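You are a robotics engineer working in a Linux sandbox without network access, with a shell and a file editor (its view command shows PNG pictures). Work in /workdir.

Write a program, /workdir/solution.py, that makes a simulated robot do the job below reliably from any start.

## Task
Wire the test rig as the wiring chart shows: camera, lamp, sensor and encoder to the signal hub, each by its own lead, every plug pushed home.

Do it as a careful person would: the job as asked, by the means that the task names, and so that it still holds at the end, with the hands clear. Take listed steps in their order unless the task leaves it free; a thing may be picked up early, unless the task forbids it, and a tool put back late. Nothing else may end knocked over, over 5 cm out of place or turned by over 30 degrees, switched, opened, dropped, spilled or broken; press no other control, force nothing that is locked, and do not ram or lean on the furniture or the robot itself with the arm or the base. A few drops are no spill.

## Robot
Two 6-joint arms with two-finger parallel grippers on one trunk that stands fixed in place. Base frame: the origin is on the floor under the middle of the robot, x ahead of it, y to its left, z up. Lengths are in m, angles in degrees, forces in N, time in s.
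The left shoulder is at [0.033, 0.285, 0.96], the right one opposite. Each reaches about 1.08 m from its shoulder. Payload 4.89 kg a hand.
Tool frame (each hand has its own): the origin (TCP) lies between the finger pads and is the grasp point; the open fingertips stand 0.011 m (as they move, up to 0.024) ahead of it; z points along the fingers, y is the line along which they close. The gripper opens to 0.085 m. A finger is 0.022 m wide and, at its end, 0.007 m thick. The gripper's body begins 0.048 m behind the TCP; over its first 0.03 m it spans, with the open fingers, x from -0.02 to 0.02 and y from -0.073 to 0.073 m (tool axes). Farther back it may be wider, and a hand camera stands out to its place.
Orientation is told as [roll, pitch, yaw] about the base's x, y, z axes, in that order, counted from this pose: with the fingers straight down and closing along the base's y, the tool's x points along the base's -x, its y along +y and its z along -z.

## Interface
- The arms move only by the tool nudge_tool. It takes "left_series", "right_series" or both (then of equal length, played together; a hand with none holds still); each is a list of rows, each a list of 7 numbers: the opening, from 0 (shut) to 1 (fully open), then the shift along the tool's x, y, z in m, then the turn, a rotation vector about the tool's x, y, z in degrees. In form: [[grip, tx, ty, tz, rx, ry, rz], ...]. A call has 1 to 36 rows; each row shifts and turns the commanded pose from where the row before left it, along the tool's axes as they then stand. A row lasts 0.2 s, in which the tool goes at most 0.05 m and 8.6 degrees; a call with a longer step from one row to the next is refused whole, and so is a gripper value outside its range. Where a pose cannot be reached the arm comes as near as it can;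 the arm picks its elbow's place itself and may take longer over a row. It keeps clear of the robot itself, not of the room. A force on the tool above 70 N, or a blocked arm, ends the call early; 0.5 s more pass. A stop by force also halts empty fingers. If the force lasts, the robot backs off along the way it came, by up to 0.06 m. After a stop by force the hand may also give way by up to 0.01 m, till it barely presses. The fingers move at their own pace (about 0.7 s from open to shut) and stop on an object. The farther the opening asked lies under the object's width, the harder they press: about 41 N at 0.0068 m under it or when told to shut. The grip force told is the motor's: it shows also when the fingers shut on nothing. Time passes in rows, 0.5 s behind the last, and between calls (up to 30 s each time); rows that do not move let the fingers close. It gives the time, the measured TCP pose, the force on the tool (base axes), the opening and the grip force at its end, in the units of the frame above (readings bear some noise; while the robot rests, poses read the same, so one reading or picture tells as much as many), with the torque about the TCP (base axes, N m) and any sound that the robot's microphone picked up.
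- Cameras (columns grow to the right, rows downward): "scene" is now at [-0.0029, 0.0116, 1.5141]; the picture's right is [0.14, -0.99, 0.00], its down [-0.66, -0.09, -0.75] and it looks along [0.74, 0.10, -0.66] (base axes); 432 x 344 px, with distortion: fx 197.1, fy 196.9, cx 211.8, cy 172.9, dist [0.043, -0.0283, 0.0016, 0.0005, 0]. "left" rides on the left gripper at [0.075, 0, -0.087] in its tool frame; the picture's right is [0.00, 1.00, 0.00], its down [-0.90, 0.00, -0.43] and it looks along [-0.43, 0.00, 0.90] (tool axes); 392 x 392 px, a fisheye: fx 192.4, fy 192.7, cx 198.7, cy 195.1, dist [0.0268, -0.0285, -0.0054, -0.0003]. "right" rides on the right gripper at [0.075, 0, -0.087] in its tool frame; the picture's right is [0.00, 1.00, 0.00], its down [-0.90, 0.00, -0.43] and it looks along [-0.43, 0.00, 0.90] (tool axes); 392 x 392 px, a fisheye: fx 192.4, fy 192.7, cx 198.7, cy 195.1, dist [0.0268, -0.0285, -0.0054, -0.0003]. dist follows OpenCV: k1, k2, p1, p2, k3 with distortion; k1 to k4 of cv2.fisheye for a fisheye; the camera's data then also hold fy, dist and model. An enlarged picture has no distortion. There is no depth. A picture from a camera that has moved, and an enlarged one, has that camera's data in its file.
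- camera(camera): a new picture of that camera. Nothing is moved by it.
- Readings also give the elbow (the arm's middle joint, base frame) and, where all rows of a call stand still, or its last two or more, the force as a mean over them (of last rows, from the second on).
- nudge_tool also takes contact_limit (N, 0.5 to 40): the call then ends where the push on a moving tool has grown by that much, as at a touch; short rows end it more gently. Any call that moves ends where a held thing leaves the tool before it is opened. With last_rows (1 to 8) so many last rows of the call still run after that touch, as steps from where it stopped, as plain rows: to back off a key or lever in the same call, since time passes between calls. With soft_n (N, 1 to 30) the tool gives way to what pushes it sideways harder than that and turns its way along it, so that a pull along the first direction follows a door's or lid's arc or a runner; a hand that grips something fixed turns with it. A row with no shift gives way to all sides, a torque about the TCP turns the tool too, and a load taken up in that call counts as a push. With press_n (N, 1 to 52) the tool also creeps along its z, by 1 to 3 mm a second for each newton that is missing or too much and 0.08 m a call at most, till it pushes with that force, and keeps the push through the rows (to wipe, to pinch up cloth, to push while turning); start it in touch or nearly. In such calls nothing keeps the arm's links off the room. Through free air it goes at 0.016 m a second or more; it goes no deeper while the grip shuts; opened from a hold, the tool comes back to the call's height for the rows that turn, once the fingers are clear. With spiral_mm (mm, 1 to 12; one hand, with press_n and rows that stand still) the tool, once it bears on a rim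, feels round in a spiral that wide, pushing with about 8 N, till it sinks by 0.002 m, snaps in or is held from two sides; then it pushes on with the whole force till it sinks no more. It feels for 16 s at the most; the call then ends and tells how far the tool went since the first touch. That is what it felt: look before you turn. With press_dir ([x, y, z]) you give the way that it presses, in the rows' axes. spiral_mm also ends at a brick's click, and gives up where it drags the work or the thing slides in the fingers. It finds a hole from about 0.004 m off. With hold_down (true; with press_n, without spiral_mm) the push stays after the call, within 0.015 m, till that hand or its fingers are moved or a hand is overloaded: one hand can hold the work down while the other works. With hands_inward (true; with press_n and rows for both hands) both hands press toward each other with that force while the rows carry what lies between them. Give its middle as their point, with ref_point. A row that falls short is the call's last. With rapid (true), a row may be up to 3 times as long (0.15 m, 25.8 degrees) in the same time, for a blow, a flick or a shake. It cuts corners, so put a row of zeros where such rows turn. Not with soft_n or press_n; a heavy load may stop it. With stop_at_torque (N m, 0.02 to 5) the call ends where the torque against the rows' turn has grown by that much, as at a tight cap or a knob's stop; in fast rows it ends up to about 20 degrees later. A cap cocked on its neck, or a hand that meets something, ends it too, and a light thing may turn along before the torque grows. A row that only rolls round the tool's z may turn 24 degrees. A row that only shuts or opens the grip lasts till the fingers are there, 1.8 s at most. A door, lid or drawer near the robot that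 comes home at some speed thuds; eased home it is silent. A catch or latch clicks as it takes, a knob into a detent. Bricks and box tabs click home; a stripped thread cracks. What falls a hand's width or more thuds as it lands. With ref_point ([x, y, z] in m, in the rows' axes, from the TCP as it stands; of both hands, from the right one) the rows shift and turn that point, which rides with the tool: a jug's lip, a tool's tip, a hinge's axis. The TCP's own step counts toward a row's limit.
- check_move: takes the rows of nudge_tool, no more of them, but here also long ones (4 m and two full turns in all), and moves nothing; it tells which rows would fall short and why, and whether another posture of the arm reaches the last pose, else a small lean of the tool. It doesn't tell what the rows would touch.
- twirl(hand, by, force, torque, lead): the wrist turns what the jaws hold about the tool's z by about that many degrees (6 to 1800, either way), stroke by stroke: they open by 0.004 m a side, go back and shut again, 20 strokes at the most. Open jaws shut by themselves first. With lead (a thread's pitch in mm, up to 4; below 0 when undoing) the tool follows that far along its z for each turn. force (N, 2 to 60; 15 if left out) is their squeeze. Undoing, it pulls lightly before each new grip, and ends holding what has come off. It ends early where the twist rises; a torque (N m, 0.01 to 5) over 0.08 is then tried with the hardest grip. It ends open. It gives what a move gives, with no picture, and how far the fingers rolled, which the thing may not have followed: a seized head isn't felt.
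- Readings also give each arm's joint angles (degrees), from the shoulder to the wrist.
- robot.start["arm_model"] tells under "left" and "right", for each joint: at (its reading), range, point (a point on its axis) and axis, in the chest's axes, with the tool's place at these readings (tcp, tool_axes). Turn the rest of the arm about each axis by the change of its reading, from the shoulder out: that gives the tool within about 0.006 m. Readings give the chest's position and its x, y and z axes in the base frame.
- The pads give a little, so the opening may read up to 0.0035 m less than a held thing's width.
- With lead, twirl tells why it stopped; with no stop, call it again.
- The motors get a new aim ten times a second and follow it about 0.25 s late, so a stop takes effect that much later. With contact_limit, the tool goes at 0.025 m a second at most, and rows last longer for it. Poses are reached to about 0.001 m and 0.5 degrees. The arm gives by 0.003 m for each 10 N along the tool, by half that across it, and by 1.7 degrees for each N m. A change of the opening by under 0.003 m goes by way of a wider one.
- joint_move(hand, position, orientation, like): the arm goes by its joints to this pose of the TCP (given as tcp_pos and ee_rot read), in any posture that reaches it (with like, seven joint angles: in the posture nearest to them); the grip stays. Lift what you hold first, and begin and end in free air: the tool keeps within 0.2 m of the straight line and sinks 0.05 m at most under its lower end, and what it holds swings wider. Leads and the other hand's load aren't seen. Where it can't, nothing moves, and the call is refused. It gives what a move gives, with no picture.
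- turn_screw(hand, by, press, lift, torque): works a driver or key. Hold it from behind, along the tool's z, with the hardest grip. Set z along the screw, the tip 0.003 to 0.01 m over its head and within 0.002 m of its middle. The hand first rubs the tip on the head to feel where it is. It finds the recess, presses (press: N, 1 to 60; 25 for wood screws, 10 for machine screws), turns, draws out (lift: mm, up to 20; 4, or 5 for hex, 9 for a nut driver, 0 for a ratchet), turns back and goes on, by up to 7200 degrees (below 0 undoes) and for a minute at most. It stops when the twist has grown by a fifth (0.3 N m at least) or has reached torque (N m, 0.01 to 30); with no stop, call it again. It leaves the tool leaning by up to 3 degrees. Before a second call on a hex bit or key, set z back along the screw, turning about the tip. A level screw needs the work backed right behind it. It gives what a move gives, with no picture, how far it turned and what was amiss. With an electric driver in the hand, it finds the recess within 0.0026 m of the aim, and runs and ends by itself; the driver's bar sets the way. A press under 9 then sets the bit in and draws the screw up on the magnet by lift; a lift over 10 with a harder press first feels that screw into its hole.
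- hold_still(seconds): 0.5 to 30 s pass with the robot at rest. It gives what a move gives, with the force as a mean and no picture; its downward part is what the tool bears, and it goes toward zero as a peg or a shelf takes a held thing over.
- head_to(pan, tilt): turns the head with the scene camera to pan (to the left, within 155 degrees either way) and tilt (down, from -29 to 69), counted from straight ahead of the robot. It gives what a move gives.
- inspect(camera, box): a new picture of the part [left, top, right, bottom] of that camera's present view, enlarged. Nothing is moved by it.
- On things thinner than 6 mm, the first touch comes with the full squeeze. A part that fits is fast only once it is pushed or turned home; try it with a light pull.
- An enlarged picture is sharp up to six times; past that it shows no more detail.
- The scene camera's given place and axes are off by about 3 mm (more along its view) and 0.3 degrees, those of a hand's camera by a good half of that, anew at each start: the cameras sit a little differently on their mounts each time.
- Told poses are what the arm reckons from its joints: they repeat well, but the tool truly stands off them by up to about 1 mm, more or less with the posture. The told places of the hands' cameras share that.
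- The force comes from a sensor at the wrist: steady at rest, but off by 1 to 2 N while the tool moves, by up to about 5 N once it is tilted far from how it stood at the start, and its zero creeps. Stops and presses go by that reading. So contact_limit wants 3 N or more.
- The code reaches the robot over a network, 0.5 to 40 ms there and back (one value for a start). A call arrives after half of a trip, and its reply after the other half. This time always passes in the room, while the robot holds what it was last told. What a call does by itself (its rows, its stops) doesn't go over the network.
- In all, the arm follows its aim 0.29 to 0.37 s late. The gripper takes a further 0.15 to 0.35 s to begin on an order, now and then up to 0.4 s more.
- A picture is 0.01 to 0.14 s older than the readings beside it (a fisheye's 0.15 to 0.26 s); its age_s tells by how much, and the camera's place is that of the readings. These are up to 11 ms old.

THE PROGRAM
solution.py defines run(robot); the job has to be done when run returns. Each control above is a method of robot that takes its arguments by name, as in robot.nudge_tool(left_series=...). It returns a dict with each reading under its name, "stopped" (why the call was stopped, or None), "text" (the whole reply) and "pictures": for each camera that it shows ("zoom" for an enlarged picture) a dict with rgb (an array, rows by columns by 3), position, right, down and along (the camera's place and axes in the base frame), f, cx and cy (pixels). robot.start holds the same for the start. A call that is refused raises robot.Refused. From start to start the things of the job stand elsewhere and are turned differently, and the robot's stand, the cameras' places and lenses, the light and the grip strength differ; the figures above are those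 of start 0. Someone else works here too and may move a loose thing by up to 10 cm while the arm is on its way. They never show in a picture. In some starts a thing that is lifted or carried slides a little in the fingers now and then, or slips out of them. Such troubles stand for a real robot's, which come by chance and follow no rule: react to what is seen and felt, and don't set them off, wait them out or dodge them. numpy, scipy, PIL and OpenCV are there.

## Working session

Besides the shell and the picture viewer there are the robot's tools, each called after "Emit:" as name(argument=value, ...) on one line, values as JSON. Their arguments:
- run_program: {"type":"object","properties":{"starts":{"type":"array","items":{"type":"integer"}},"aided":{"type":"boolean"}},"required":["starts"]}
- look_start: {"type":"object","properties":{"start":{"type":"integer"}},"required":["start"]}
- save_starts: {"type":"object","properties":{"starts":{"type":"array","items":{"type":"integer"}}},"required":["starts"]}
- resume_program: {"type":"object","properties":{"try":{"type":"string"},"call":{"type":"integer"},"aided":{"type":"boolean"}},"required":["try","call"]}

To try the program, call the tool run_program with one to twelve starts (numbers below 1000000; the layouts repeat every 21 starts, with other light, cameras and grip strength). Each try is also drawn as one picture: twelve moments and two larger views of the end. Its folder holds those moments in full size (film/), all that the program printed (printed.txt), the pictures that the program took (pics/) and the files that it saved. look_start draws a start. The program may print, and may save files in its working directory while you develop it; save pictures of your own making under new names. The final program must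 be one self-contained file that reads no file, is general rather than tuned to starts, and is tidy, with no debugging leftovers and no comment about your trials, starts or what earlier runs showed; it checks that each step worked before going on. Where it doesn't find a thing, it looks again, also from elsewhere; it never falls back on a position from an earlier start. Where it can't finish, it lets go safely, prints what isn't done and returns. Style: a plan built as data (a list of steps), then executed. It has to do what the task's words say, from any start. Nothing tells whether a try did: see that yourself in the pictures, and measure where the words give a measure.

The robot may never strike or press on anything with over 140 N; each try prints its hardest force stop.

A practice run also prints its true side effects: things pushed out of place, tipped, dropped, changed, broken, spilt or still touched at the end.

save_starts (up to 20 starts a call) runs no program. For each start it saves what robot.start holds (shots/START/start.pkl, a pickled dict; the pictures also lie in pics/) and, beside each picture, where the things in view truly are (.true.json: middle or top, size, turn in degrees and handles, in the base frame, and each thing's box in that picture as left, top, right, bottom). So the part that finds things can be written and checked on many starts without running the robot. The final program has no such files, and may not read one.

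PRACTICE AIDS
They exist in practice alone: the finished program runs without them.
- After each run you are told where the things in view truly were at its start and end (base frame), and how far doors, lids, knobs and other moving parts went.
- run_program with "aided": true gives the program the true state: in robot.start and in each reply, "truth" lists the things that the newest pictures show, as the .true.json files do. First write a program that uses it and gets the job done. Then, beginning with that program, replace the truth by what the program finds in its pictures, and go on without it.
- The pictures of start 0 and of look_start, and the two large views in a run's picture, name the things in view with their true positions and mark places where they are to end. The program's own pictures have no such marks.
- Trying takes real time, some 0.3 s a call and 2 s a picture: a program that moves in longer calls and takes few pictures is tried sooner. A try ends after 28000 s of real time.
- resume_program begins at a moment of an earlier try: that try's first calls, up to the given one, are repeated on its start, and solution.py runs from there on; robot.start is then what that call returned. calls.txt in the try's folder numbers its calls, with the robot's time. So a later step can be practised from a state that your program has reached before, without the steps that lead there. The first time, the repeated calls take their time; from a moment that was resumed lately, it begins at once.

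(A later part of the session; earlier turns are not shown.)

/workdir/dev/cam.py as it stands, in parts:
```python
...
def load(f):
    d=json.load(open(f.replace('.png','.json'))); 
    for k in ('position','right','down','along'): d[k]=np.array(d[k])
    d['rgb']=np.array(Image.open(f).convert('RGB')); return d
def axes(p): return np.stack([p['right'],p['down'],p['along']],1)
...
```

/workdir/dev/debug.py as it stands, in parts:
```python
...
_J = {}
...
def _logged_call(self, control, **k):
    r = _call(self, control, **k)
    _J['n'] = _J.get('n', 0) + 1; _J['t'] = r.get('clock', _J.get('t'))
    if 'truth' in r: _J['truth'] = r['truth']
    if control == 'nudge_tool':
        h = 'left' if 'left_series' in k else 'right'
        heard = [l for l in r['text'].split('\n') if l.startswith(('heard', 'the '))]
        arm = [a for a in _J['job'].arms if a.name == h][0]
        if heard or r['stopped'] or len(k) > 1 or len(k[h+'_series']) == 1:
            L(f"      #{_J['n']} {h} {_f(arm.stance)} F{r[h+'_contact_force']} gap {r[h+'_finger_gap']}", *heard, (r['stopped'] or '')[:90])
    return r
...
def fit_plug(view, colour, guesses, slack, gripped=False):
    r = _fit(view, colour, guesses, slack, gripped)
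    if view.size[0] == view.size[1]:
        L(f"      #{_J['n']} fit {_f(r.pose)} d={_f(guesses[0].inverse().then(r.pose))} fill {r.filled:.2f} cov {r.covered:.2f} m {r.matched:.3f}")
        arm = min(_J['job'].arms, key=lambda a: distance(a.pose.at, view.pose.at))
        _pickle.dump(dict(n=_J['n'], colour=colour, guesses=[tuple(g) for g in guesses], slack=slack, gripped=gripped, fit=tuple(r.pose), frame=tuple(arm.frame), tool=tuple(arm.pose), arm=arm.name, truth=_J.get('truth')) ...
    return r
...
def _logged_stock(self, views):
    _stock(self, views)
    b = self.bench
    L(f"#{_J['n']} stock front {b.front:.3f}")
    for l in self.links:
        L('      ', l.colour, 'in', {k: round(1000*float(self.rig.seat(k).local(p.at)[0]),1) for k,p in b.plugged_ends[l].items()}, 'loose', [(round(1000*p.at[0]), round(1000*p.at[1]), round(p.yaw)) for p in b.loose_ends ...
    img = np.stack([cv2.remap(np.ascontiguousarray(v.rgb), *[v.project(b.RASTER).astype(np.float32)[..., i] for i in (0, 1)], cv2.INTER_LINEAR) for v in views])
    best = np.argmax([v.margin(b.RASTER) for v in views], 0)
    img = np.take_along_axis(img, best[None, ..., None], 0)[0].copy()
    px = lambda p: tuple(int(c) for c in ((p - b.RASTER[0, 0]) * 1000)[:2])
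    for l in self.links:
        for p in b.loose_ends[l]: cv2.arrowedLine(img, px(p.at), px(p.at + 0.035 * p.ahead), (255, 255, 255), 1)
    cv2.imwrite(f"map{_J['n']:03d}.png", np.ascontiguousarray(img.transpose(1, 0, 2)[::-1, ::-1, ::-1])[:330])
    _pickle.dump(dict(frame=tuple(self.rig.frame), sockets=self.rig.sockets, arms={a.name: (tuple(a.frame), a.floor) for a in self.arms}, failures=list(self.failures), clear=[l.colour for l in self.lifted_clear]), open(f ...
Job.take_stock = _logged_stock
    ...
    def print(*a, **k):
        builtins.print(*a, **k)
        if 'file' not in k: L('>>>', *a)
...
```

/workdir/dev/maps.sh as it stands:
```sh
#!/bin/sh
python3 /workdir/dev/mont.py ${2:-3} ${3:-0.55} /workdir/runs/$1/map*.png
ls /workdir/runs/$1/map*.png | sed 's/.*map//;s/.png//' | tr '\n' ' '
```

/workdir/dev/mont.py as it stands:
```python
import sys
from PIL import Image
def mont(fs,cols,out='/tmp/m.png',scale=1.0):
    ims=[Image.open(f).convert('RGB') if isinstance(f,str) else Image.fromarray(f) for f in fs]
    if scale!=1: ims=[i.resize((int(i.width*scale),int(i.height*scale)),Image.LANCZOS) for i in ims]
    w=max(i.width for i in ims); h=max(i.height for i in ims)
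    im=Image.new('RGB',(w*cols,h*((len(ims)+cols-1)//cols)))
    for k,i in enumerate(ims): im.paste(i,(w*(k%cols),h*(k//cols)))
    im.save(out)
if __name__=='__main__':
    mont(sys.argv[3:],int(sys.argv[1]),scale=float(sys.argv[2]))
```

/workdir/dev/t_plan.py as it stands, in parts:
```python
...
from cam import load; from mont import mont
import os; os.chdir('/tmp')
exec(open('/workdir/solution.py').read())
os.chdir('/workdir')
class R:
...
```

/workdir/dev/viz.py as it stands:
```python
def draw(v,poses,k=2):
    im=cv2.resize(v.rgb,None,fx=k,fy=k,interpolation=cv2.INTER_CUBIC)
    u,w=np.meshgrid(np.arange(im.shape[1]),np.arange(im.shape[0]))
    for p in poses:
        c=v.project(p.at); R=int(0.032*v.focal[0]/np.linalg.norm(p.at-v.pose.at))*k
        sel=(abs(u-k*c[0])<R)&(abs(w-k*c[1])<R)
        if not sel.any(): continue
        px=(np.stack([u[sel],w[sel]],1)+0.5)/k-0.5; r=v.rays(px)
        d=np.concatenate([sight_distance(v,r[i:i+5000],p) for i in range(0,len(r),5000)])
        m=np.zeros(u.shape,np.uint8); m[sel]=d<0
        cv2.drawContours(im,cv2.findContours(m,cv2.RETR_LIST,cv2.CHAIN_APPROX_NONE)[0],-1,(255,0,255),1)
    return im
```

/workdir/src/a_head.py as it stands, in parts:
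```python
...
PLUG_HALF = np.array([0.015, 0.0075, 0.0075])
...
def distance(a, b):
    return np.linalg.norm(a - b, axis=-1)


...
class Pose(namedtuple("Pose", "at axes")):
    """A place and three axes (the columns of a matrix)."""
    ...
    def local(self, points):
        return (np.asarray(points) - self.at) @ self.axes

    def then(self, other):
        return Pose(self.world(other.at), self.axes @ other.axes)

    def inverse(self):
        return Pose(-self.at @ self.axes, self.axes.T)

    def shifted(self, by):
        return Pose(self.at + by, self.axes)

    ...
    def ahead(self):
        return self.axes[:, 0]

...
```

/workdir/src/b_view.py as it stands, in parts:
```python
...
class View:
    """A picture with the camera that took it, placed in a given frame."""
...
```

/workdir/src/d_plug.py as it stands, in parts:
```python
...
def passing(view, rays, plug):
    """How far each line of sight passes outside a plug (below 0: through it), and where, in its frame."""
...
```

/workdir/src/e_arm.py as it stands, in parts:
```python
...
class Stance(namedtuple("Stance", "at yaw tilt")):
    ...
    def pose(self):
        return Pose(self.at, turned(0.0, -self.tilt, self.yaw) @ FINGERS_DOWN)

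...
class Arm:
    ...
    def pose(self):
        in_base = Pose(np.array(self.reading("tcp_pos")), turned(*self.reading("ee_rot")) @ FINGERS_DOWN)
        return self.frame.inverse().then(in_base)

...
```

View /tmp/m.png

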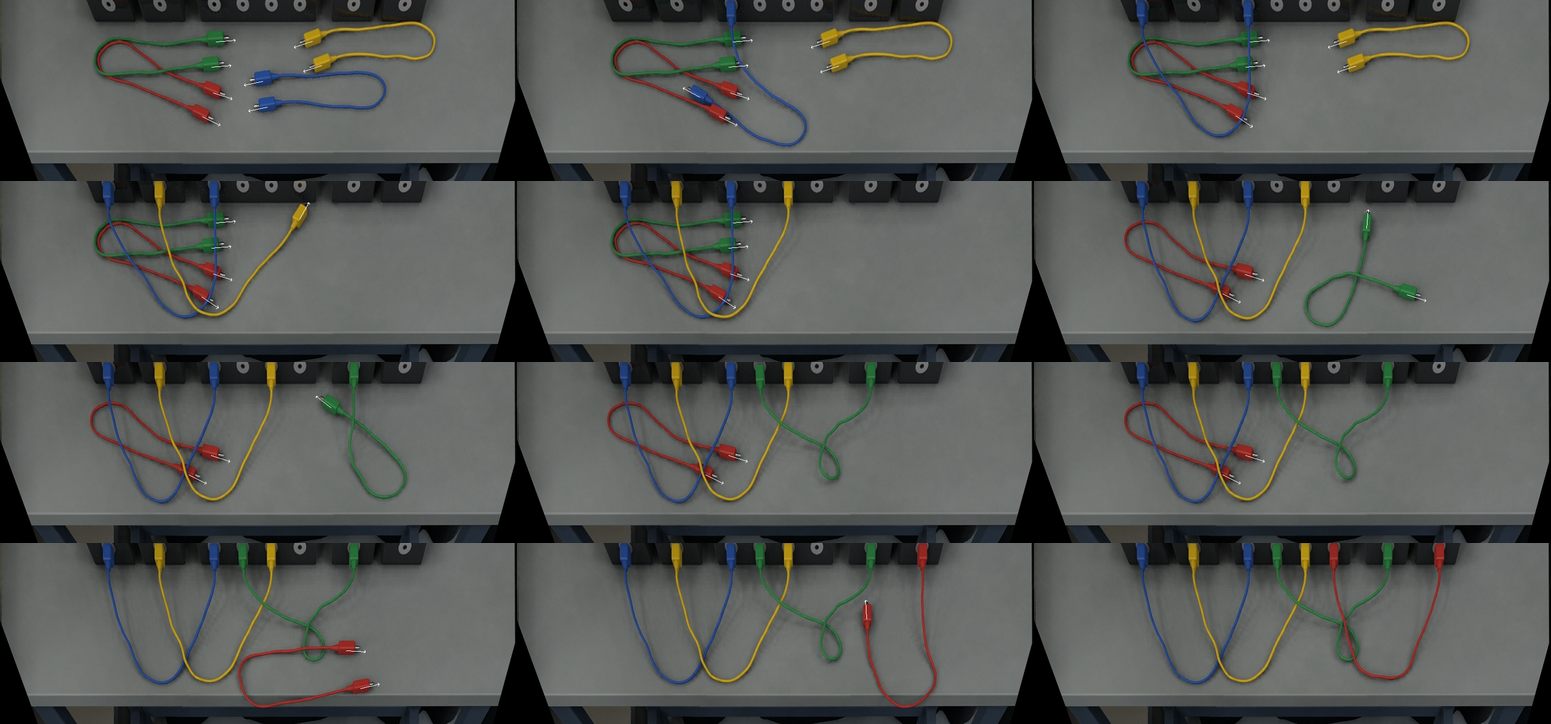

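```bash
cd /workdir; grep -v "^       [a-z]* in" runs/009_start0/log.txt | grep -v "^      #" | grep -v "ring\|let_go\|stock" | cut -c1-200 | tail -52; dev/maps.sh 009_start0 3 0.5
```

```text
#101 t=160.3 carry_plug right P([-50.0, -25.0, 30.0],[0.0, 0.0, 0.0])
#102 t=163.9 plug_in right yellow 4
#111 t=176.0 connect green 8
#111 t=176.0 grip_cable left green Hold(c=0.05 left P([-49.0, 293.5, 2.0],[0.0, 0.0, -2.0]) t=0 hang=0.262)
#116 t=186.0 lift_cable left green Hold(c=0.05 left P([-49.0, 293.5, 2.0],[0.0, 0.0, -2.0]) t=0 hang=0.262)
#118 t=190.1 lay_cable left Hold(c=0.05 left P([-49.0, 293.5, 2.0],[0.0, 0.0, -2.0]) t=0 hang=0.262) P([-212.0, 92.8, 2.0],[0.0, 0.0, 28.3])
#121 t=200.1 add green
#127 t=205.2 grip_cable left green Hold(c=0.38 left P([-185.2, 83.3, 2.0],[0.0, 0.0, -38.0]) t=0 hang=0.282)
#132 t=215.3 lift_cable left green Hold(c=0.38 left P([-185.2, 83.3, 2.0],[0.0, 0.0, -38.0]) t=0 hang=0.282)
#134 t=219.5 lay_cable left Hold(c=0.38 left P([-185.2, 83.3, 2.0],[0.0, 0.0, -38.0]) t=0 hang=0.282) P([-214.4, 77.8, 2.0],[0.0, 0.0, -31.5])
#137 t=228.7 add green
#143 t=233.8 grip_plug right green P([-136.0, -86.0, 7.5],[0.0, 0.0, -76.0]) 20
#148 t=244.6 carry_plug right P([-50.0, -170.0, 30.0],[0.0, 0.0, 0.0])
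#149 t=249.0 plug_in right green 6
#158 t=260.8 grip_plug left green P([-36.0, -104.0, 7.5],[0.0, 0.0, 4.0]) 20
#163 t=272.0 carry_plug left P([-50.0, 25.0, 30.0],[0.0, 0.0, 0.0])
#164 t=275.4 plug_in left green 3
#173 t=287.7 connect red 8
#173 t=287.7 grip_cable left red Hold(c=0.65 left P([-195.8, 344.7, 2.0],[0.0, 0.0, 70.0]) t=0 hang=0.297)
#178 t=298.8 lift_cable left red Hold(c=0.65 left P([-195.8, 344.7, 2.0],[0.0, 0.0, 70.0]) t=0 hang=0.297)
#180 t=303.0 lay_cable left Hold(c=0.65 left P([-195.8, 344.7, 2.0],[0.0, 0.0, 70.0]) t=0 hang=0.297) P([-225.3, 23.9, 2.0],[0.0, 0.0, 72.3])
>>> red lead: the left arm fell short; looking again
#189 t=321.1 survey_by_hand right
#193 t=325.6 park right
#197 t=329.9 survey_by_hand left
#201 t=334.5 park left
#205 t=338.7 survey_by_hand right
#209 t=343.3 park right
#213 t=347.6 survey_by_hand left
#217 t=352.1 park left
#221 t=356.2 survey_by_hand right
#225 t=360.6 park right
#229 t=364.6 survey_by_hand left
#233 t=369.0 park left
#237 t=373.2 survey_by_hand right
#241 t=377.7 park right
#245 t=381.7 connect blue 5
#245 t=381.7 connect yellow 5
#245 t=381.7 connect green 5
#245 t=381.7 connect red 5
#245 t=381.7 survey_by_hand left
#249 t=386.1 park left
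#253 t=390.4 survey_by_hand right
#257 t=394.8 park right
#261 t=399.0 survey_by_hand left
#265 t=403.6 park left
#269 t=407.7 survey_by_hand right
#273 t=412.2 park right
#277 t=416.5 survey_by_hand left
#281 t=421.1 park left
>>> not done: the red lead
frames P([820.5, 9.2, 743.0],[0.0, 0.0, -0.0]) [('P([825.2, 14.4, 741.0],[0.0, 0.0, -0.0])', -1.0), ('P([823.5, 10.1, 741.6],[0.0, 0.0, -0.0])', -1.6)] end 425.2 285
012 039 050 066 081 096 111 127 143 158 173 189 193 197 201 205 209 213 217 221 225 229 233 237 241 245 249 253 257 261 265 269 273 277 281 285 
```

View /tmp/m.png

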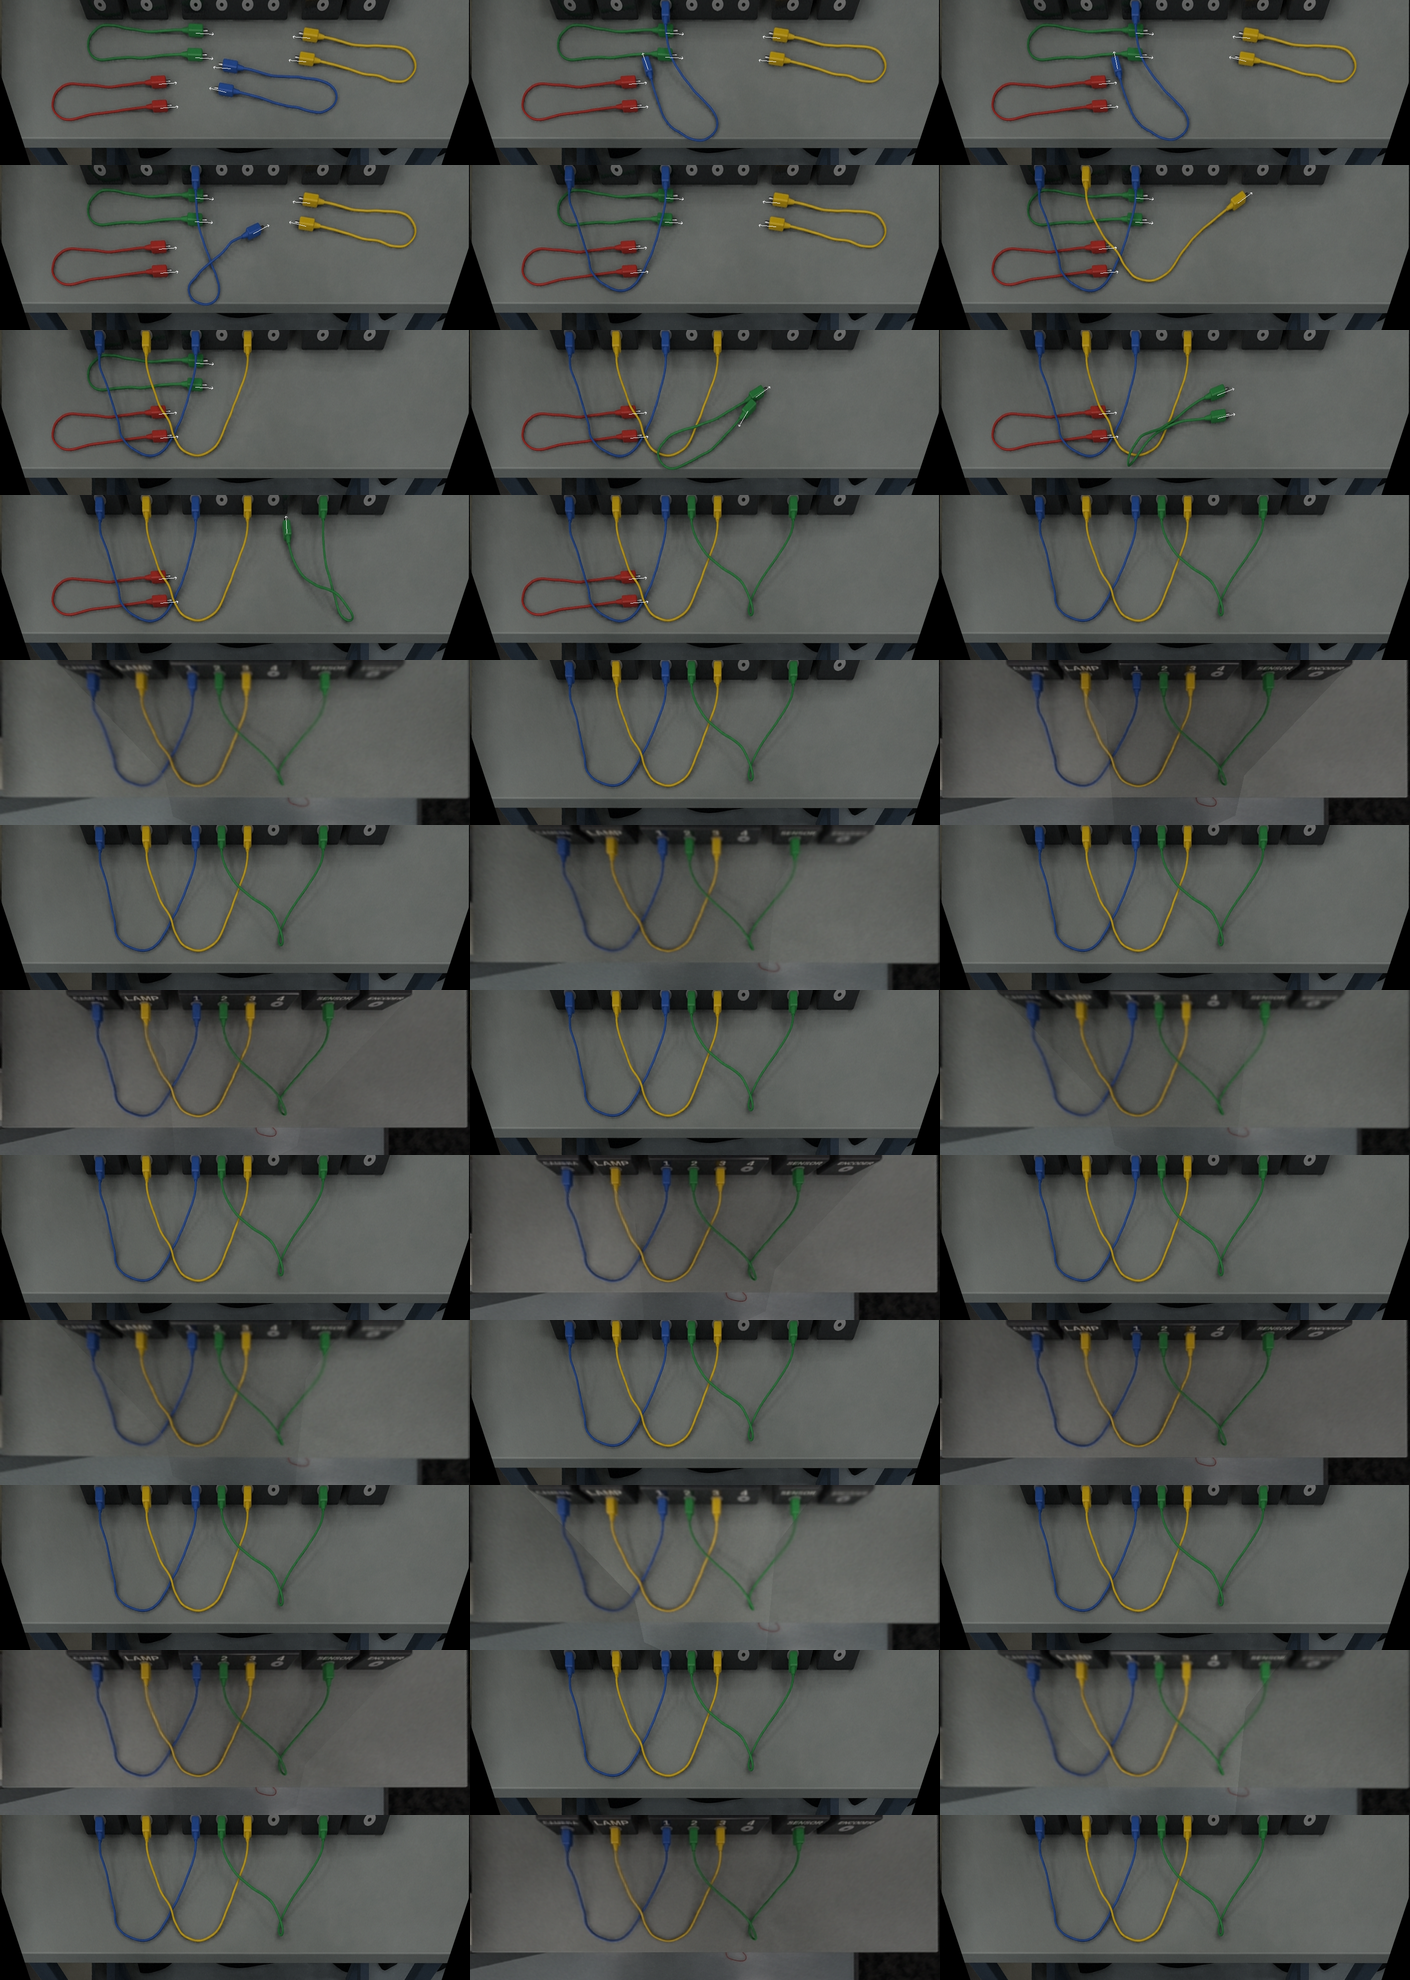

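```bash
cd /workdir; grep -A12 "^#178" runs/009_start0/log.txt | cut -c1-220; sed -n 178,186p runs/009_start0/calls.txt; echo; tail -12 runs/009_start3/log.txt | cut -c1-200; echo; grep -B9 -A3 ">>> green" runs/009_start17/log.txt | cut -c1-200; echo; grep -B8 ">>> blue" runs/009_start0/log.txt | cut -c1-200;  python3 dev/mont.py 3 0.55 $(ls runs/009_start14/map*.png | head -4) $(ls runs/009_start3/map*.png | head -5)
```

```text
#178 t=298.8 lift_cable left red Hold(c=0.65 left P([-195.8, 344.7, 2.0],[0.0, 0.0, 70.0]) t=0 hang=0.297)
#180 t=303.0 lay_cable left Hold(c=0.65 left P([-195.8, 344.7, 2.0],[0.0, 0.0, 70.0]) t=0 hang=0.297) P([-225.3, 23.9, 2.0],[0.0, 0.0, 72.3])
>>> red lead: the left arm fell short; looking again
      #183 left S([-163.4, -186.9, 27.1],72.3,-0.5) F[-0.3, 0.2, 0.5] gap 0.0032 
      #184 left S([-163.3, -186.5, 28.2],72.3,-0.5) F[0.2, 0.4, 0.5] gap 0.0251 
      #186 left S([-325.4, 355.3, 359.2],0.1,0.1) F[-0.1, -0.4, 0.1] gap 0.0251 heard: thud, thud, thud, thud 
#189 stock front -0.237
       blue in {2: -0.0, 0: -1.3} loose []
       yellow in {4: 0.1, 1: 0.3} loose []
       green in {3: 0.4, 6: 0.3} loose []
       red in {} loose []
#189 t=321.1 survey_by_hand right
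      #193 fit P([-15.5, 76.1, 30.0],[0.3, 0.1, 0.2]) d=P([-0.5, 1.1, 0.0],[0.3, 0.1, 0.2]) fill 1.00 cov 0.00 m 0.095
178 298.8 s nudge_tool
179 303.0 s nudge_tool
180 303.1 s inspect
181 308.3 s nudge_tool
182 312.0 s nudge_tool
183 314.6 s nudge_tool
184 315.9 s nudge_tool
185 316.9 s nudge_tool
186 321.1 s nudge_tool

      #74 right S([-80.2, -181.7, 26.9],89.0,19.9) F[0.6, -2.1, 0.3] gap 0.0254 
      #75 right S([-80.2, -181.7, 26.9],89.0,20.2) F[0.1, -2.1, 0.1] gap 0.0148 
#75 t=121.0 carry_plug right P([-50.0, 169.8, 30.0],[0.0, 0.0, 0.0])
#76 t=125.7 plug_in right yellow 1
      #77 fit P([-48.7, 169.6, 28.9],[-0.2, -6.6, 0.4]) d=P([0.6, 0.2, -0.8],[0.0, -6.5, 0.2]) fill 1.00 cov 0.00 m 0.025
      ring [0.0, 0.1, -0.6]
      #79 right S([-21.1, 170.1, 51.6],-0.4,13.6) F[-2.1, -0.9, 0.3] gap 0.0148 heard: snap stopped in row 17 (right hand): the force on the tool changed by as much as was asked; the
#79 t=131.5 let_go right 0.025
      #80 right S([-21.1, 170.0, 51.6],-0.3,13.6) F[-0.9, -1.2, -0.1] gap 0.025 
>>> stopped: the right arm fell short
>>> not done: the yellow lead, the green lead, the red lead
frames P([820.0, 10.4, 742.9],[0.0, 0.0, 0.4]) [('P([824.9, 12.2, 740.1],[0.0, 0.0, 0.2])', -0.2), ('P([822.7, 14.5, 741.3],[0.0, 0.0, -0.3])', -0.7)] end 135.1 82

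       green in {} loose [(-82, 85, -84), (-36, 77, -84)]
       red in {} loose [(-171, 103, -124), (-129, 82, -108)]
#84 t=134.4 connect green 8
#84 t=134.4 grip_cable left green Hold(c=1.77 left P([-92.1, 212.3, 2.0],[0.0, 0.0, 88.0]) t=0 hang=0.367)
      #87 left S([-96.1, 212.6, 27.6],87.9,0.1) F[0.3, -0.1, 0.4] gap 0.016 
      #88 left S([-96.0, 212.4, 22.8],88.4,-0.4) F[0.1, -0.1, 0.8] gap 0.016 stopped in row 3 (left hand): the force on the tool changed by as much as was asked; the c
      #89 left S([-96.0, 212.4, 22.7],88.4,-0.4) F[-0.3, 0.2, 0.3] gap 0.0029 
#89 t=145.8 lift_cable left green Hold(c=1.77 left P([-92.1, 212.3, 2.0],[0.0, 0.0, 88.0]) t=0 hang=0.367)
#91 t=150.6 lay_cable left Hold(c=1.77 left P([-92.1, 212.3, 2.0],[0.0, 0.0, 88.0]) t=0 hang=0.367) P([-218.7, 113.9, 2.0],[0.0, 0.0, 88.8])
>>> green lead: the left arm fell short; looking again
      #94 left S([-129.3, -89.2, 28.1],88.4,-0.2) F[0.6, 0.0, 0.2] gap 0.0029 
      #95 left S([-129.3, -89.2, 28.1],88.4,-0.2) F[0.3, 0.0, -0.2] gap 0.0248 
#100 stock front -0.237

       blue in {2: 0.3} loose [(-98, 114, 20)]
       yellow in {} loose [(-36, -150, 84), (-83, -142, 84)]
       green in {} loose [(-74, 79, -92), (-26, 78, -92)]
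       red in {} loose [(-128, 152, -84), (-176, 149, -84)]
#39 t=56.7 grip_cable left blue Hold(c=0.24 left P([-133.1, 103.5, 2.0],[0.0, 0.0, 14.0]) t=0 hang=0.067)
      #42 left S([-133.2, 103.6, 27.3],17.0,-0.0) F[-0.5, 0.1, 0.7] gap 0.0157 
      #43 left S([-133.2, 103.6, 23.3],17.0,-0.0) F[0.0, 0.1, 0.3] gap 0.0157 
      #44 left S([-133.2, 103.6, 23.2],17.0,-0.0) F[-0.2, -0.1, 0.2] gap 0.0065 
>>> blue lead: the fingers shut on more than the blue cable; looking again
```

View /tmp/m.png

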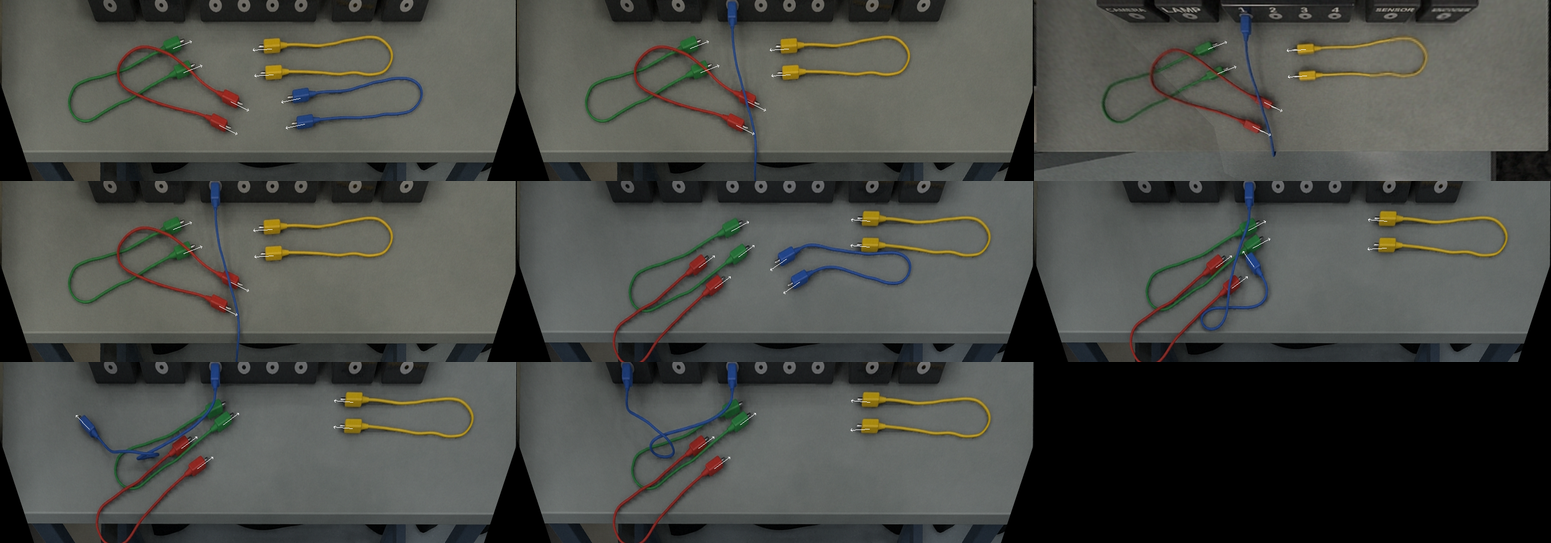

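```bash
cd /workdir; cat > dev/t_fit.py <<'E'
import sys,glob,time,json,pickle; sys.path.insert(0,'/workdir/dev')
from cam import load; from mont import mont
exec(''.join(open(f).read() for f in sorted(glob.glob('/workdir/src/[a-g]_*.py'))))
def sight_distance(v,r,p): return passing(v,r,p)[0]
exec(open('/workdir/dev/viz.py').read())
np.set_printoptions(precision=1,suppress=True,linewidth=160)
def cases(pat,gripped):
    for f in sorted(glob.glob(f'/workdir/runs/{pat}/fit*.pkl')):
        d=pickle.load(open(f,'rb'))
        if d['gripped']!=gripped or d['slack'][2]<0.0003 and d['slack'][1]==0.001: continue
        D=f.rsplit('/',1)[0]
        d['view']=View(load(f"{D}/pics/{d['n']:03d}_zoom.png"),Pose(*d['frame']))
        d['guesses']=[Pose(*g) for g in d['guesses']]; d['fit']=Pose(*d['fit']); d['tool']=Pose(*d['tool']); d['name']=D[-7:]+f" {d['n']}"
        d['true']=None
        T=d['truth']
        if T:
            T=T['things'] if isinstance(T,dict) else T
            T=[t for t in T if d['colour']+' plug' in t['name']]
            if T:
                t=min(T,key=lambda t:distance(Pose(*d['frame']).local(t['centre']),d['fit'].at)); d['true']=t; d['tc']=Pose(*d['frame']).local(t['centre'])
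        yield d
if __name__=='__main__':
    ims=[]
    for d in cases('009_*',True):
        g=d['guesses'][0]
        e=g.inverse().then(d['fit'])
        print(d['name'],d['arm'][0],d['colour'][0],'tilt',round(-np.degrees(np.arcsin(d['tool'].axes[2,0]))),'fit-guess',1000*e.at,Rotation.from_matrix(e.axes).as_euler('xyz',degrees=True)[1].round(1),'true-guess',d['true'] and (1000*g.local(d['tc']+0.001*g.ahead),d['true']['tilt']))
        if len(ims)<12: ims.append(draw(d['view'],[g],1)[40:330,90:300])
    mont(ims,6,scale=1.2)
E
python3 dev/t_fit.py
```

```text
_start0 31 l b tilt 20 fit-guess [ 1.1 -0.3  0.1] -2.7 true-guess (array([-2.3,  0.6,  0.9]), 90)Traceback (most recent call last):
  File "/workdir/dev/t_fit.py", line 24, in <module>
    for d in cases('009_*',True):
             ~~~~~^^^^^^^^^^^^^^
  File "/workdir/dev/t_fit.py", line 12, in cases
    d['view']=View(load(f"{D}/pics/{d['n']:03d}_zoom.png"),Pose(*d['frame']))
                   ~~~~^^^^^^^^^^^^^^^^^^^^^^^^^^^^^^^^^^^
  File "/workdir/dev/cam.py", line 4, in load
    d=json.load(open(f.replace('.png','.json')));
                ~~~~^^^^^^^^^^^^^^^^^^^^^^^^^^^
FileNotFoundError: [Errno 2] No such file or directory: '/workdir/runs/009_start0/pics/073_zoom.json'
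```

View /tmp/m.png

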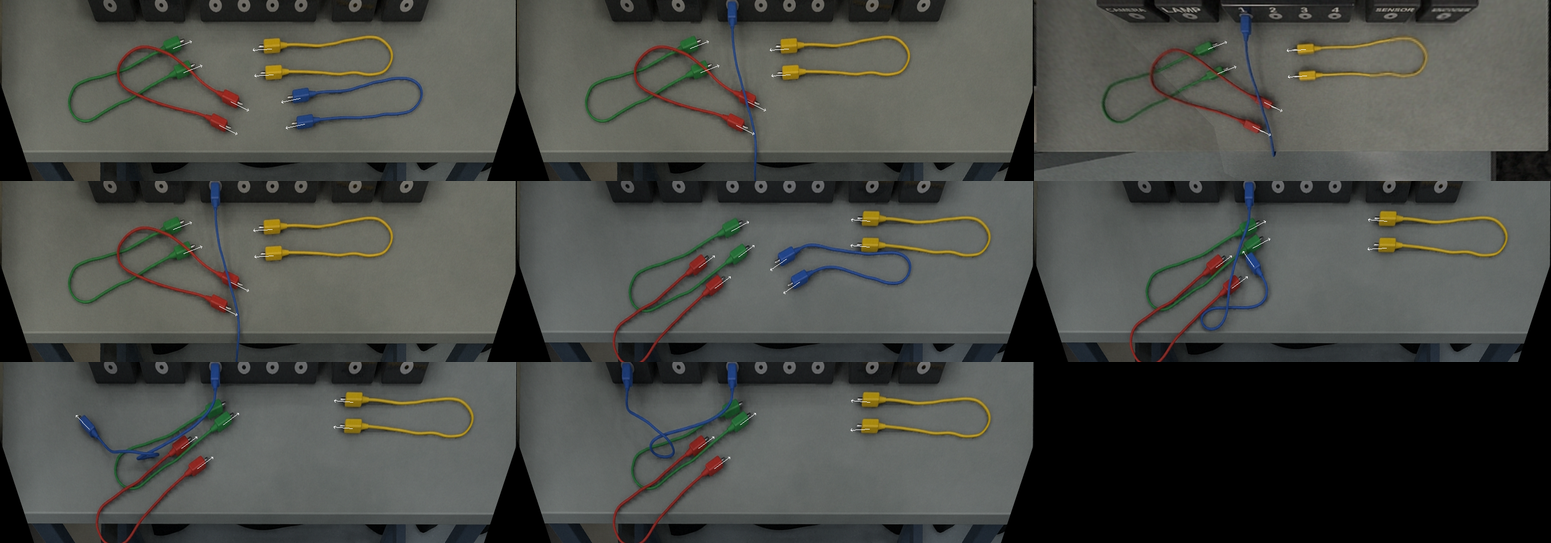

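```bash
cd /workdir; ls runs/009_start0/pics/*.png | wc -l; ls runs/009_start17/pics/*.png | sed 's/.*\///' | tr '\n' ' '; python3 - <<'E'
import re
s=open('/workdir/dev/t_fit.py').read()
s=s.replace("""        d['view']=View(load(f"{D}/pics/{d['n']:03d}_zoom.png"),Pose(*d['frame']))""","""        import os
        if 'picture' not in d and not os.path.exists(f"{D}/pics/{d['n']:03d}_zoom.png"): continue
        d['view']=View(d.get('picture') or load(f"{D}/pics/{d['n']:03d}_zoom.png"),Pose(*d['frame']))""")
open('/workdir/dev/t_fit.py','w').write(s)
s=open('/workdir/dev/debug.py').read()
s=s.replace("    if 'truth' in r:","    if control == 'inspect': _J['pics'] = _J.get('pics', [])[-2:] + [r['pictures']['zoom']]\n    if 'truth' in r:")
s=s.replace("dict(n=_J['n'], colour","dict(picture=_J['pics'][-1], n=_J['n'], colour")
s=s.replace("dict(frame=tuple(self.rig.frame),","dict(pictures=_J['pics'], frame=tuple(self.rig.frame),")
open('/workdir/dev/debug.py','w').write(s)
E
python3 dev/t_fit.py
```

```text
139
000_left.png 000_right.png 000_scene.png 005_scene.png 006_zoom.png 007_zoom.png 008_zoom.png 009_zoom.png 010_zoom.png 011_zoom.png 012_zoom.png 015_zoom.png 022_zoom.png 030_zoom.png 037_zoom.png 045_zoom.png 046_zoom.png 047_zoom.png 050_zoom.png 056_zoom.png 064_zoom.png 065_zoom.png 066_zoom.png 069_zoom.png 076_zoom.png 084_zoom.png 085_zoom.png 086_zoom.png 088_zoom.png 094_zoom.png 102_zoom.png 103_zoom.png 104_zoom.png 106_zoom.png 113_zoom.png 121_zoom.png 122_zoom.png 123_zoom.png 126_zoom.png 132_zoom.png 139_zoom.png 140_zoom.png 141_zoom.png 143_zoom.png 149_zoom.png 156_zoom.png 157_zoom.png 158_zoom.png 160_zoom.png 169_zoom.png 170_zoom.png 171_zoom.png 174_zoom.png 179_zoom.png 187_zoom.png 188_zoom.png 189_zoom.png 192_zoom.png 197_zoom.png 204_zoom.png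 205_zoom.png 206_zoom.png 208_zoom.png 214_zoom.png 220_zoom.png 221_zoom.png 222_zoom.png _start0 31 l b tilt 20 fit-guess [ 1.1 -0.3  0.1] -2.7 true-guess (array([-2.3,  0.6,  0.9]), 90)
_start0 103 r y tilt 30 fit-guess [ 0.7 -2.9  0.5] -1.5 true-guess (array([-0.6,  0.9,  0.3]), 90)
start14 31 l b tilt 20 fit-guess [ 1.5  0.4 -0.5] -3.9 true-guess (array([-4.3,  0.4,  2.4]), 89)
start14 102 l y tilt 20 fit-guess [ 2.   0.5 -0.5] -3.3 true-guess (array([-4. ,  0.3,  1.6]), 90)
start14 163 r g tilt 20 fit-guess [ 1.3  0.9 -0.3] -3.0 true-guess (array([-3.4,  0.3,  2.3]), 90)
start14 312 r g tilt 20 fit-guess [ 2.4  0.9 -1. ] -3.8 true-guess (array([-2.6,  0.4,  1.8]), 90)
start17 46 l b tilt 0 fit-guess [ 5.2  1.  -1.1] -11.7 true-guess (array([ 4.1, -0. ,  0.5]), 90)
start17 76 r y tilt 20 fit-guess [-0.1  1.2  0.3] -0.8 true-guess (array([-0.7, -0.1,  0.4]), 90)
start17 122 l g tilt 10 fit-guess [ 3.2  1.  -3.4] -12.9 true-guess (array([-0.4,  0. ,  1.7]), 90)
```

View /tmp/m.png

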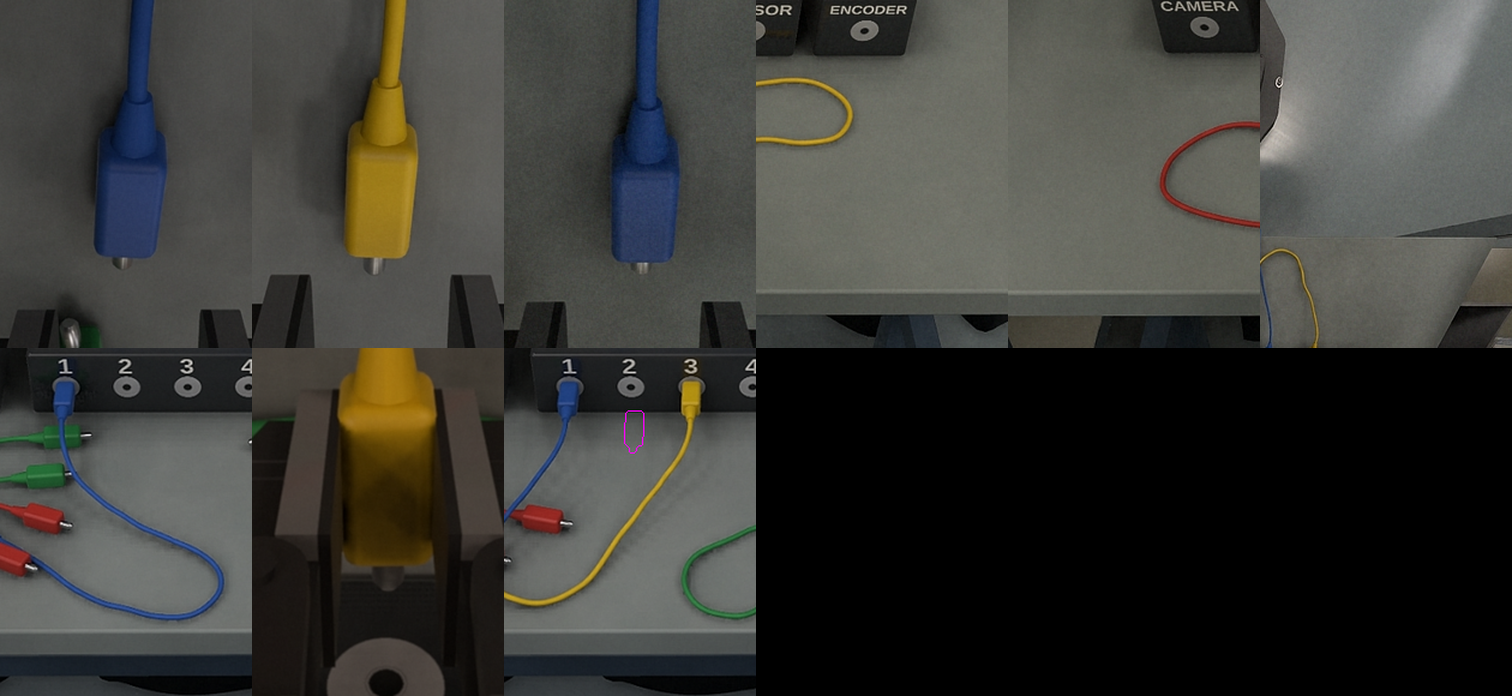

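```bash
cd /workdir; python3 - <<'E'
s=open('/workdir/dev/t_fit.py').read()
a=s.index("        import os"); b=s.index("        d['guesses']=")
s=s[:a]+"""        if 'picture' not in d:
            ins=[int(l.split()[0]) for l in open(D+'/calls.txt') if 'inspect' in l]
            d['picture']=load(sorted(glob.glob(D+'/pics/*_zoom.png'))[ins.index(d['n'])])
        d['view']=View(d['picture'],Pose(*d['frame']))
"""+s[b:]
s=s.replace("if len(ims)<12: ims.append(draw(d['view'],[g],1)[40:330,90:300])","if d['name'][:7] in ('start17','start14'): ims.append(draw(d['view'],[g],1)[0:392,110:290])").replace("mont(ims,6,scale=1.2)","mont(ims,8,scale=1.0)")
open('/workdir/dev/t_fit.py','w').write(s)
E
python3 dev/t_fit.py
```

```text
_start0 31 l b tilt 20 fit-guess [ 1.1 -0.3  0.1] -2.7 true-guess (array([-2.3,  0.6,  0.9]), 90)
_start0 73 l b tilt 20 fit-guess [ 2.9  0.1 -0.5] 4.5 true-guess (array([-2.2,  0.6,  1.7]), 82)
_start0 88 l y tilt 10 fit-guess [-0.5 -0.1  0.9] -1.8 true-guess (array([-2.8, -0.2,  0.5]), 90)
_start0 103 r y tilt 30 fit-guess [ 0.7 -2.9  0.5] -1.5 true-guess (array([-0.6,  0.9,  0.3]), 90)
_start0 150 r g tilt 20 fit-guess [ 1.8 -2.9  0.1] -2.9 true-guess (array([0.3, 0.3, 0.2]), 90)
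_start0 165 l g tilt 20 fit-guess [ 1.3 -0.1 -0.5] -5.1 true-guess (array([-1.5,  0.1, -0.3]), 93)
start14 31 l b tilt 20 fit-guess [ 1.5  0.4 -0.5] -3.9 true-guess (array([-4.3,  0.4,  2.4]), 89)
start14 102 l y tilt 20 fit-guess [ 2.   0.5 -0.5] -3.3 true-guess (array([-4. ,  0.3,  1.6]), 90)
start14 117 r y tilt 20 fit-guess [ 2.   0.7 -0.9] -4.0 true-guess (array([-2.8,  0.4,  1.9]), 90)
start14 148 l g tilt 20 fit-guess [1.1 0.6 0.3] 8.1 true-guess (array([-5.6,  0.6,  3.5]), 79)
start14 163 r g tilt 20 fit-guess [ 1.3  0.9 -0.3] -3.0 true-guess (array([-3.4,  0.3,  2.3]), 90)
start14 194 r r tilt 20 fit-guess [ 2.   0.7 -0.8] -3.7 true-guess (array([-2.5,  0.6,  2.4]), 90)
start14 257 r r tilt 20 fit-guess [-0.5  0.7  1. ] -0.7 true-guess (array([-3.1,  0.2,  1.6]), 90)
start14 312 r g tilt 20 fit-guess [ 2.4  0.9 -1. ] -3.8 true-guess (array([-2.6,  0.4,  1.8]), 90)
start17 31 l b tilt 20 fit-guess [ 0.5  1.  -0.1] -1.2 true-guess (array([-0.8, -0.3,  1. ]), 90)
start17 46 l b tilt 0 fit-guess [ 5.2  1.  -1.1] -11.7 true-guess (array([ 4.1, -0. ,  0.5]), 90)
start17 61 l y tilt 0 fit-guess [ 0.3  1.2 -1.2] -10.3 true-guess (array([-0.3,  0.8,  0.3]), 90)
start17 76 r y tilt 20 fit-guess [-0.1  1.2  0.3] -0.8 true-guess (array([-0.7, -0.1,  0.4]), 90)
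start17 107 r g tilt 20 fit-guess [ 1.6  1.1 -0.4] -3.5 true-guess (array([-1.3,  0.6,  1.2]), 90)
start17 122 l g tilt 10 fit-guess [ 3.2  1.  -3.4] -12.9 true-guess (array([-0.4,  0. ,  1.7]), 90)
start17 165 r r tilt 20 fit-guess [ 1.8  1.  -0.7] -3.7 true-guess (array([-1.3,  0.6,  1.5]), 90)
start17 180 r r tilt 20 fit-guess [0.8 1.1 0.3] -1.8 true-guess (array([-0.9,  0.6,  1.2]), 90)
_start3 31 l b tilt 20 fit-guess [ 0.  -2.3 -0.5] -1.7 true-guess (array([-2.3, -0.6,  1. ]), 90)
_start3 62 l b tilt 20 fit-guess [ 1.  -2.4 -0. ] -1.9 true-guess (array([-1.2, -0.3,  1. ]), 90)
_start3 77 r y tilt 20 fit-guess [ 0.6  0.2 -0.8] -6.5 true-guess (array([ 0.6, -0.1, -1. ]), 94)
```

View /tmp/m.png

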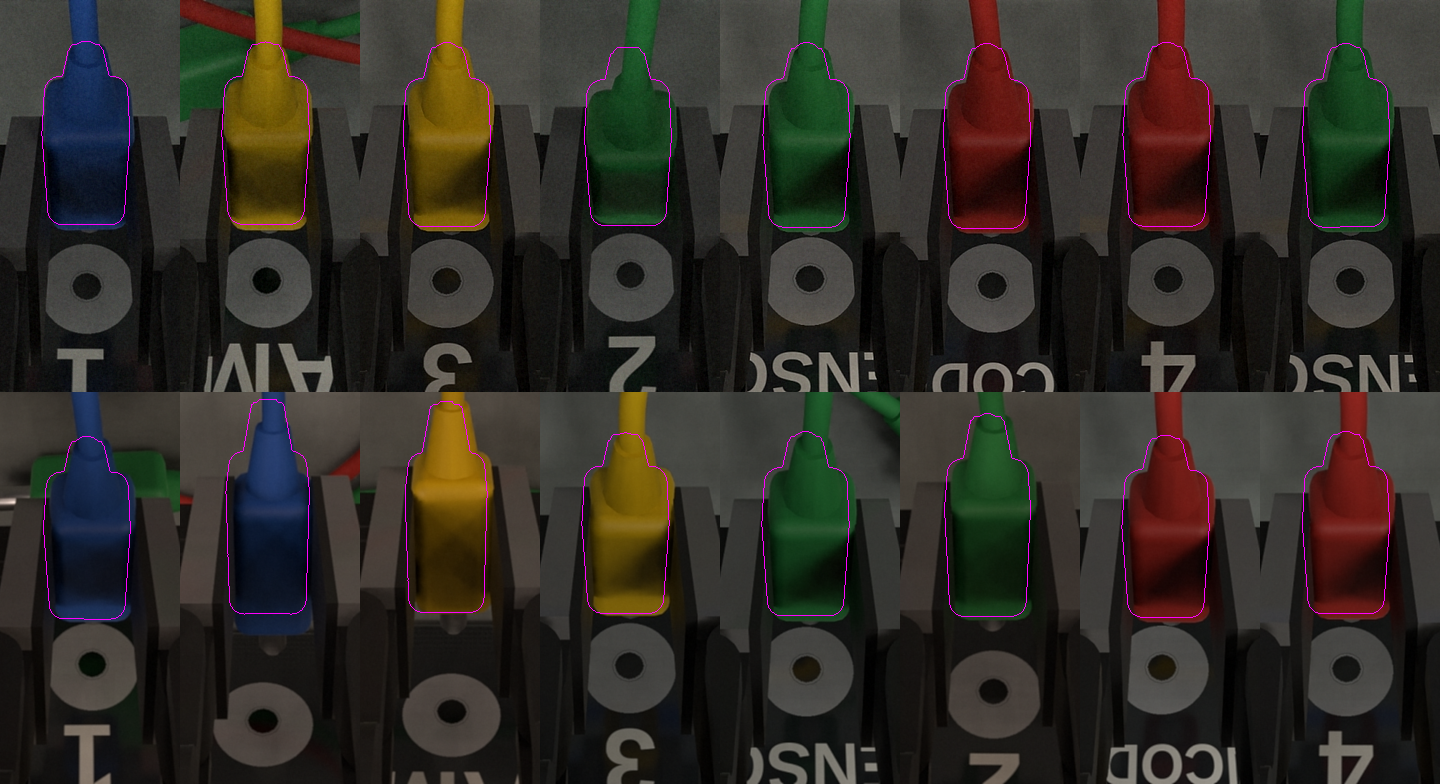

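```bash
cd /workdir; cat > dev/t_model.py <<'E'
exec(open('/workdir/dev/t_fit.py').read().split("if __name__")[0])
H=[d for d in cases('009_*',False) if d['true'] and d['true']['tilt']==90 and d['slack'][0]==0.006]
G=[d for d in cases('009_*',True) if d['true']]
print(len(H),len(G))
import itertools
for r,half in ((0.003,(15,7.5,7.5)),(0.002,(15,7.5,7.5)),(0.0015,(15,7.5,7.5)),(0.002,(14.9,7.4,7.4)),(0.0015,(14.8,7.3,7.3))):
    PLUG_EDGE_RADIUS=r; PLUG_HALF=np.array(half)*1e-3
    E=[]
    for d in H:
        g=d['guesses'][0]; f=fit_plug(d['view'],d['colour'],[g],[0.006,0.006,0.004,4,4,10])
        E.append([1000*(f.pose.at[2]-d['tc'][2]-0.0005),np.degrees(-np.arcsin(f.pose.ahead[2])),1000*f.matched])
    print(r,half,'hover z,pitch,matched',np.mean(E,0),np.std(E,0),end=' ')
    E=[]
    for d in G:
        g=d['guesses'][0]; g=g.shifted(d['tc']+0.001*g.ahead-g.at); f=fit_plug(d['view'],d['colour'],[g],[0.0025,0.002,0.002,0.5,5,0.7],True)
        E.append([*(1000*g.local(f.pose.at)),np.degrees(-np.arcsin(f.pose.ahead[2]))-(90-d['true']['tilt']),1000*f.matched])
    print('| held',np.mean(E,0),np.std(E,0))
E
python3 dev/t_model.py
```

```text
23 25
0.003 (15, 7.5, 7.5) hover z,pitch,matched [-1.3 -1.7 86.6] [0.8 0.5 2.5] | held [ 1.  -0.4  0.1 -0.1 22.5] [0.9 1.9 0.6 3.  5.4]
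0.002 (15, 7.5, 7.5) hover z,pitch,matched [-2.4 -0.5 79.7] [0.8 1.5 2.6] | held [ 0.5 -0.5  0.4  2.2 17.5] [2.  1.9 1.4 3.4 4.9]
0.0015 (15, 7.5, 7.5) hover z,pitch,matched [-2.9 -0.5 77.1] [0.8 1.2 3.3] | held [ 1.3 -0.5 -0.2  1.9 17.2] [1.7 1.8 0.9 2.7 5.1]
0.002 (14.9, 7.4, 7.4) hover z,pitch,matched [-0.9 -0.2 80.4] [0.7 0.6 2.4] | held [ 0.7 -0.2  0.3  0.9 19. ] [0.8 1.2 0.7 2.9 3.8]
0.0015 (14.8, 7.3, 7.3) hover z,pitch,matched [-0.1  0.8 78.7] [0.8 0.7 2.6] | held [ 0.8 -0.1  0.2  0.8 18.8] [1.1 1.1 0.8 2.2 3.9]
```

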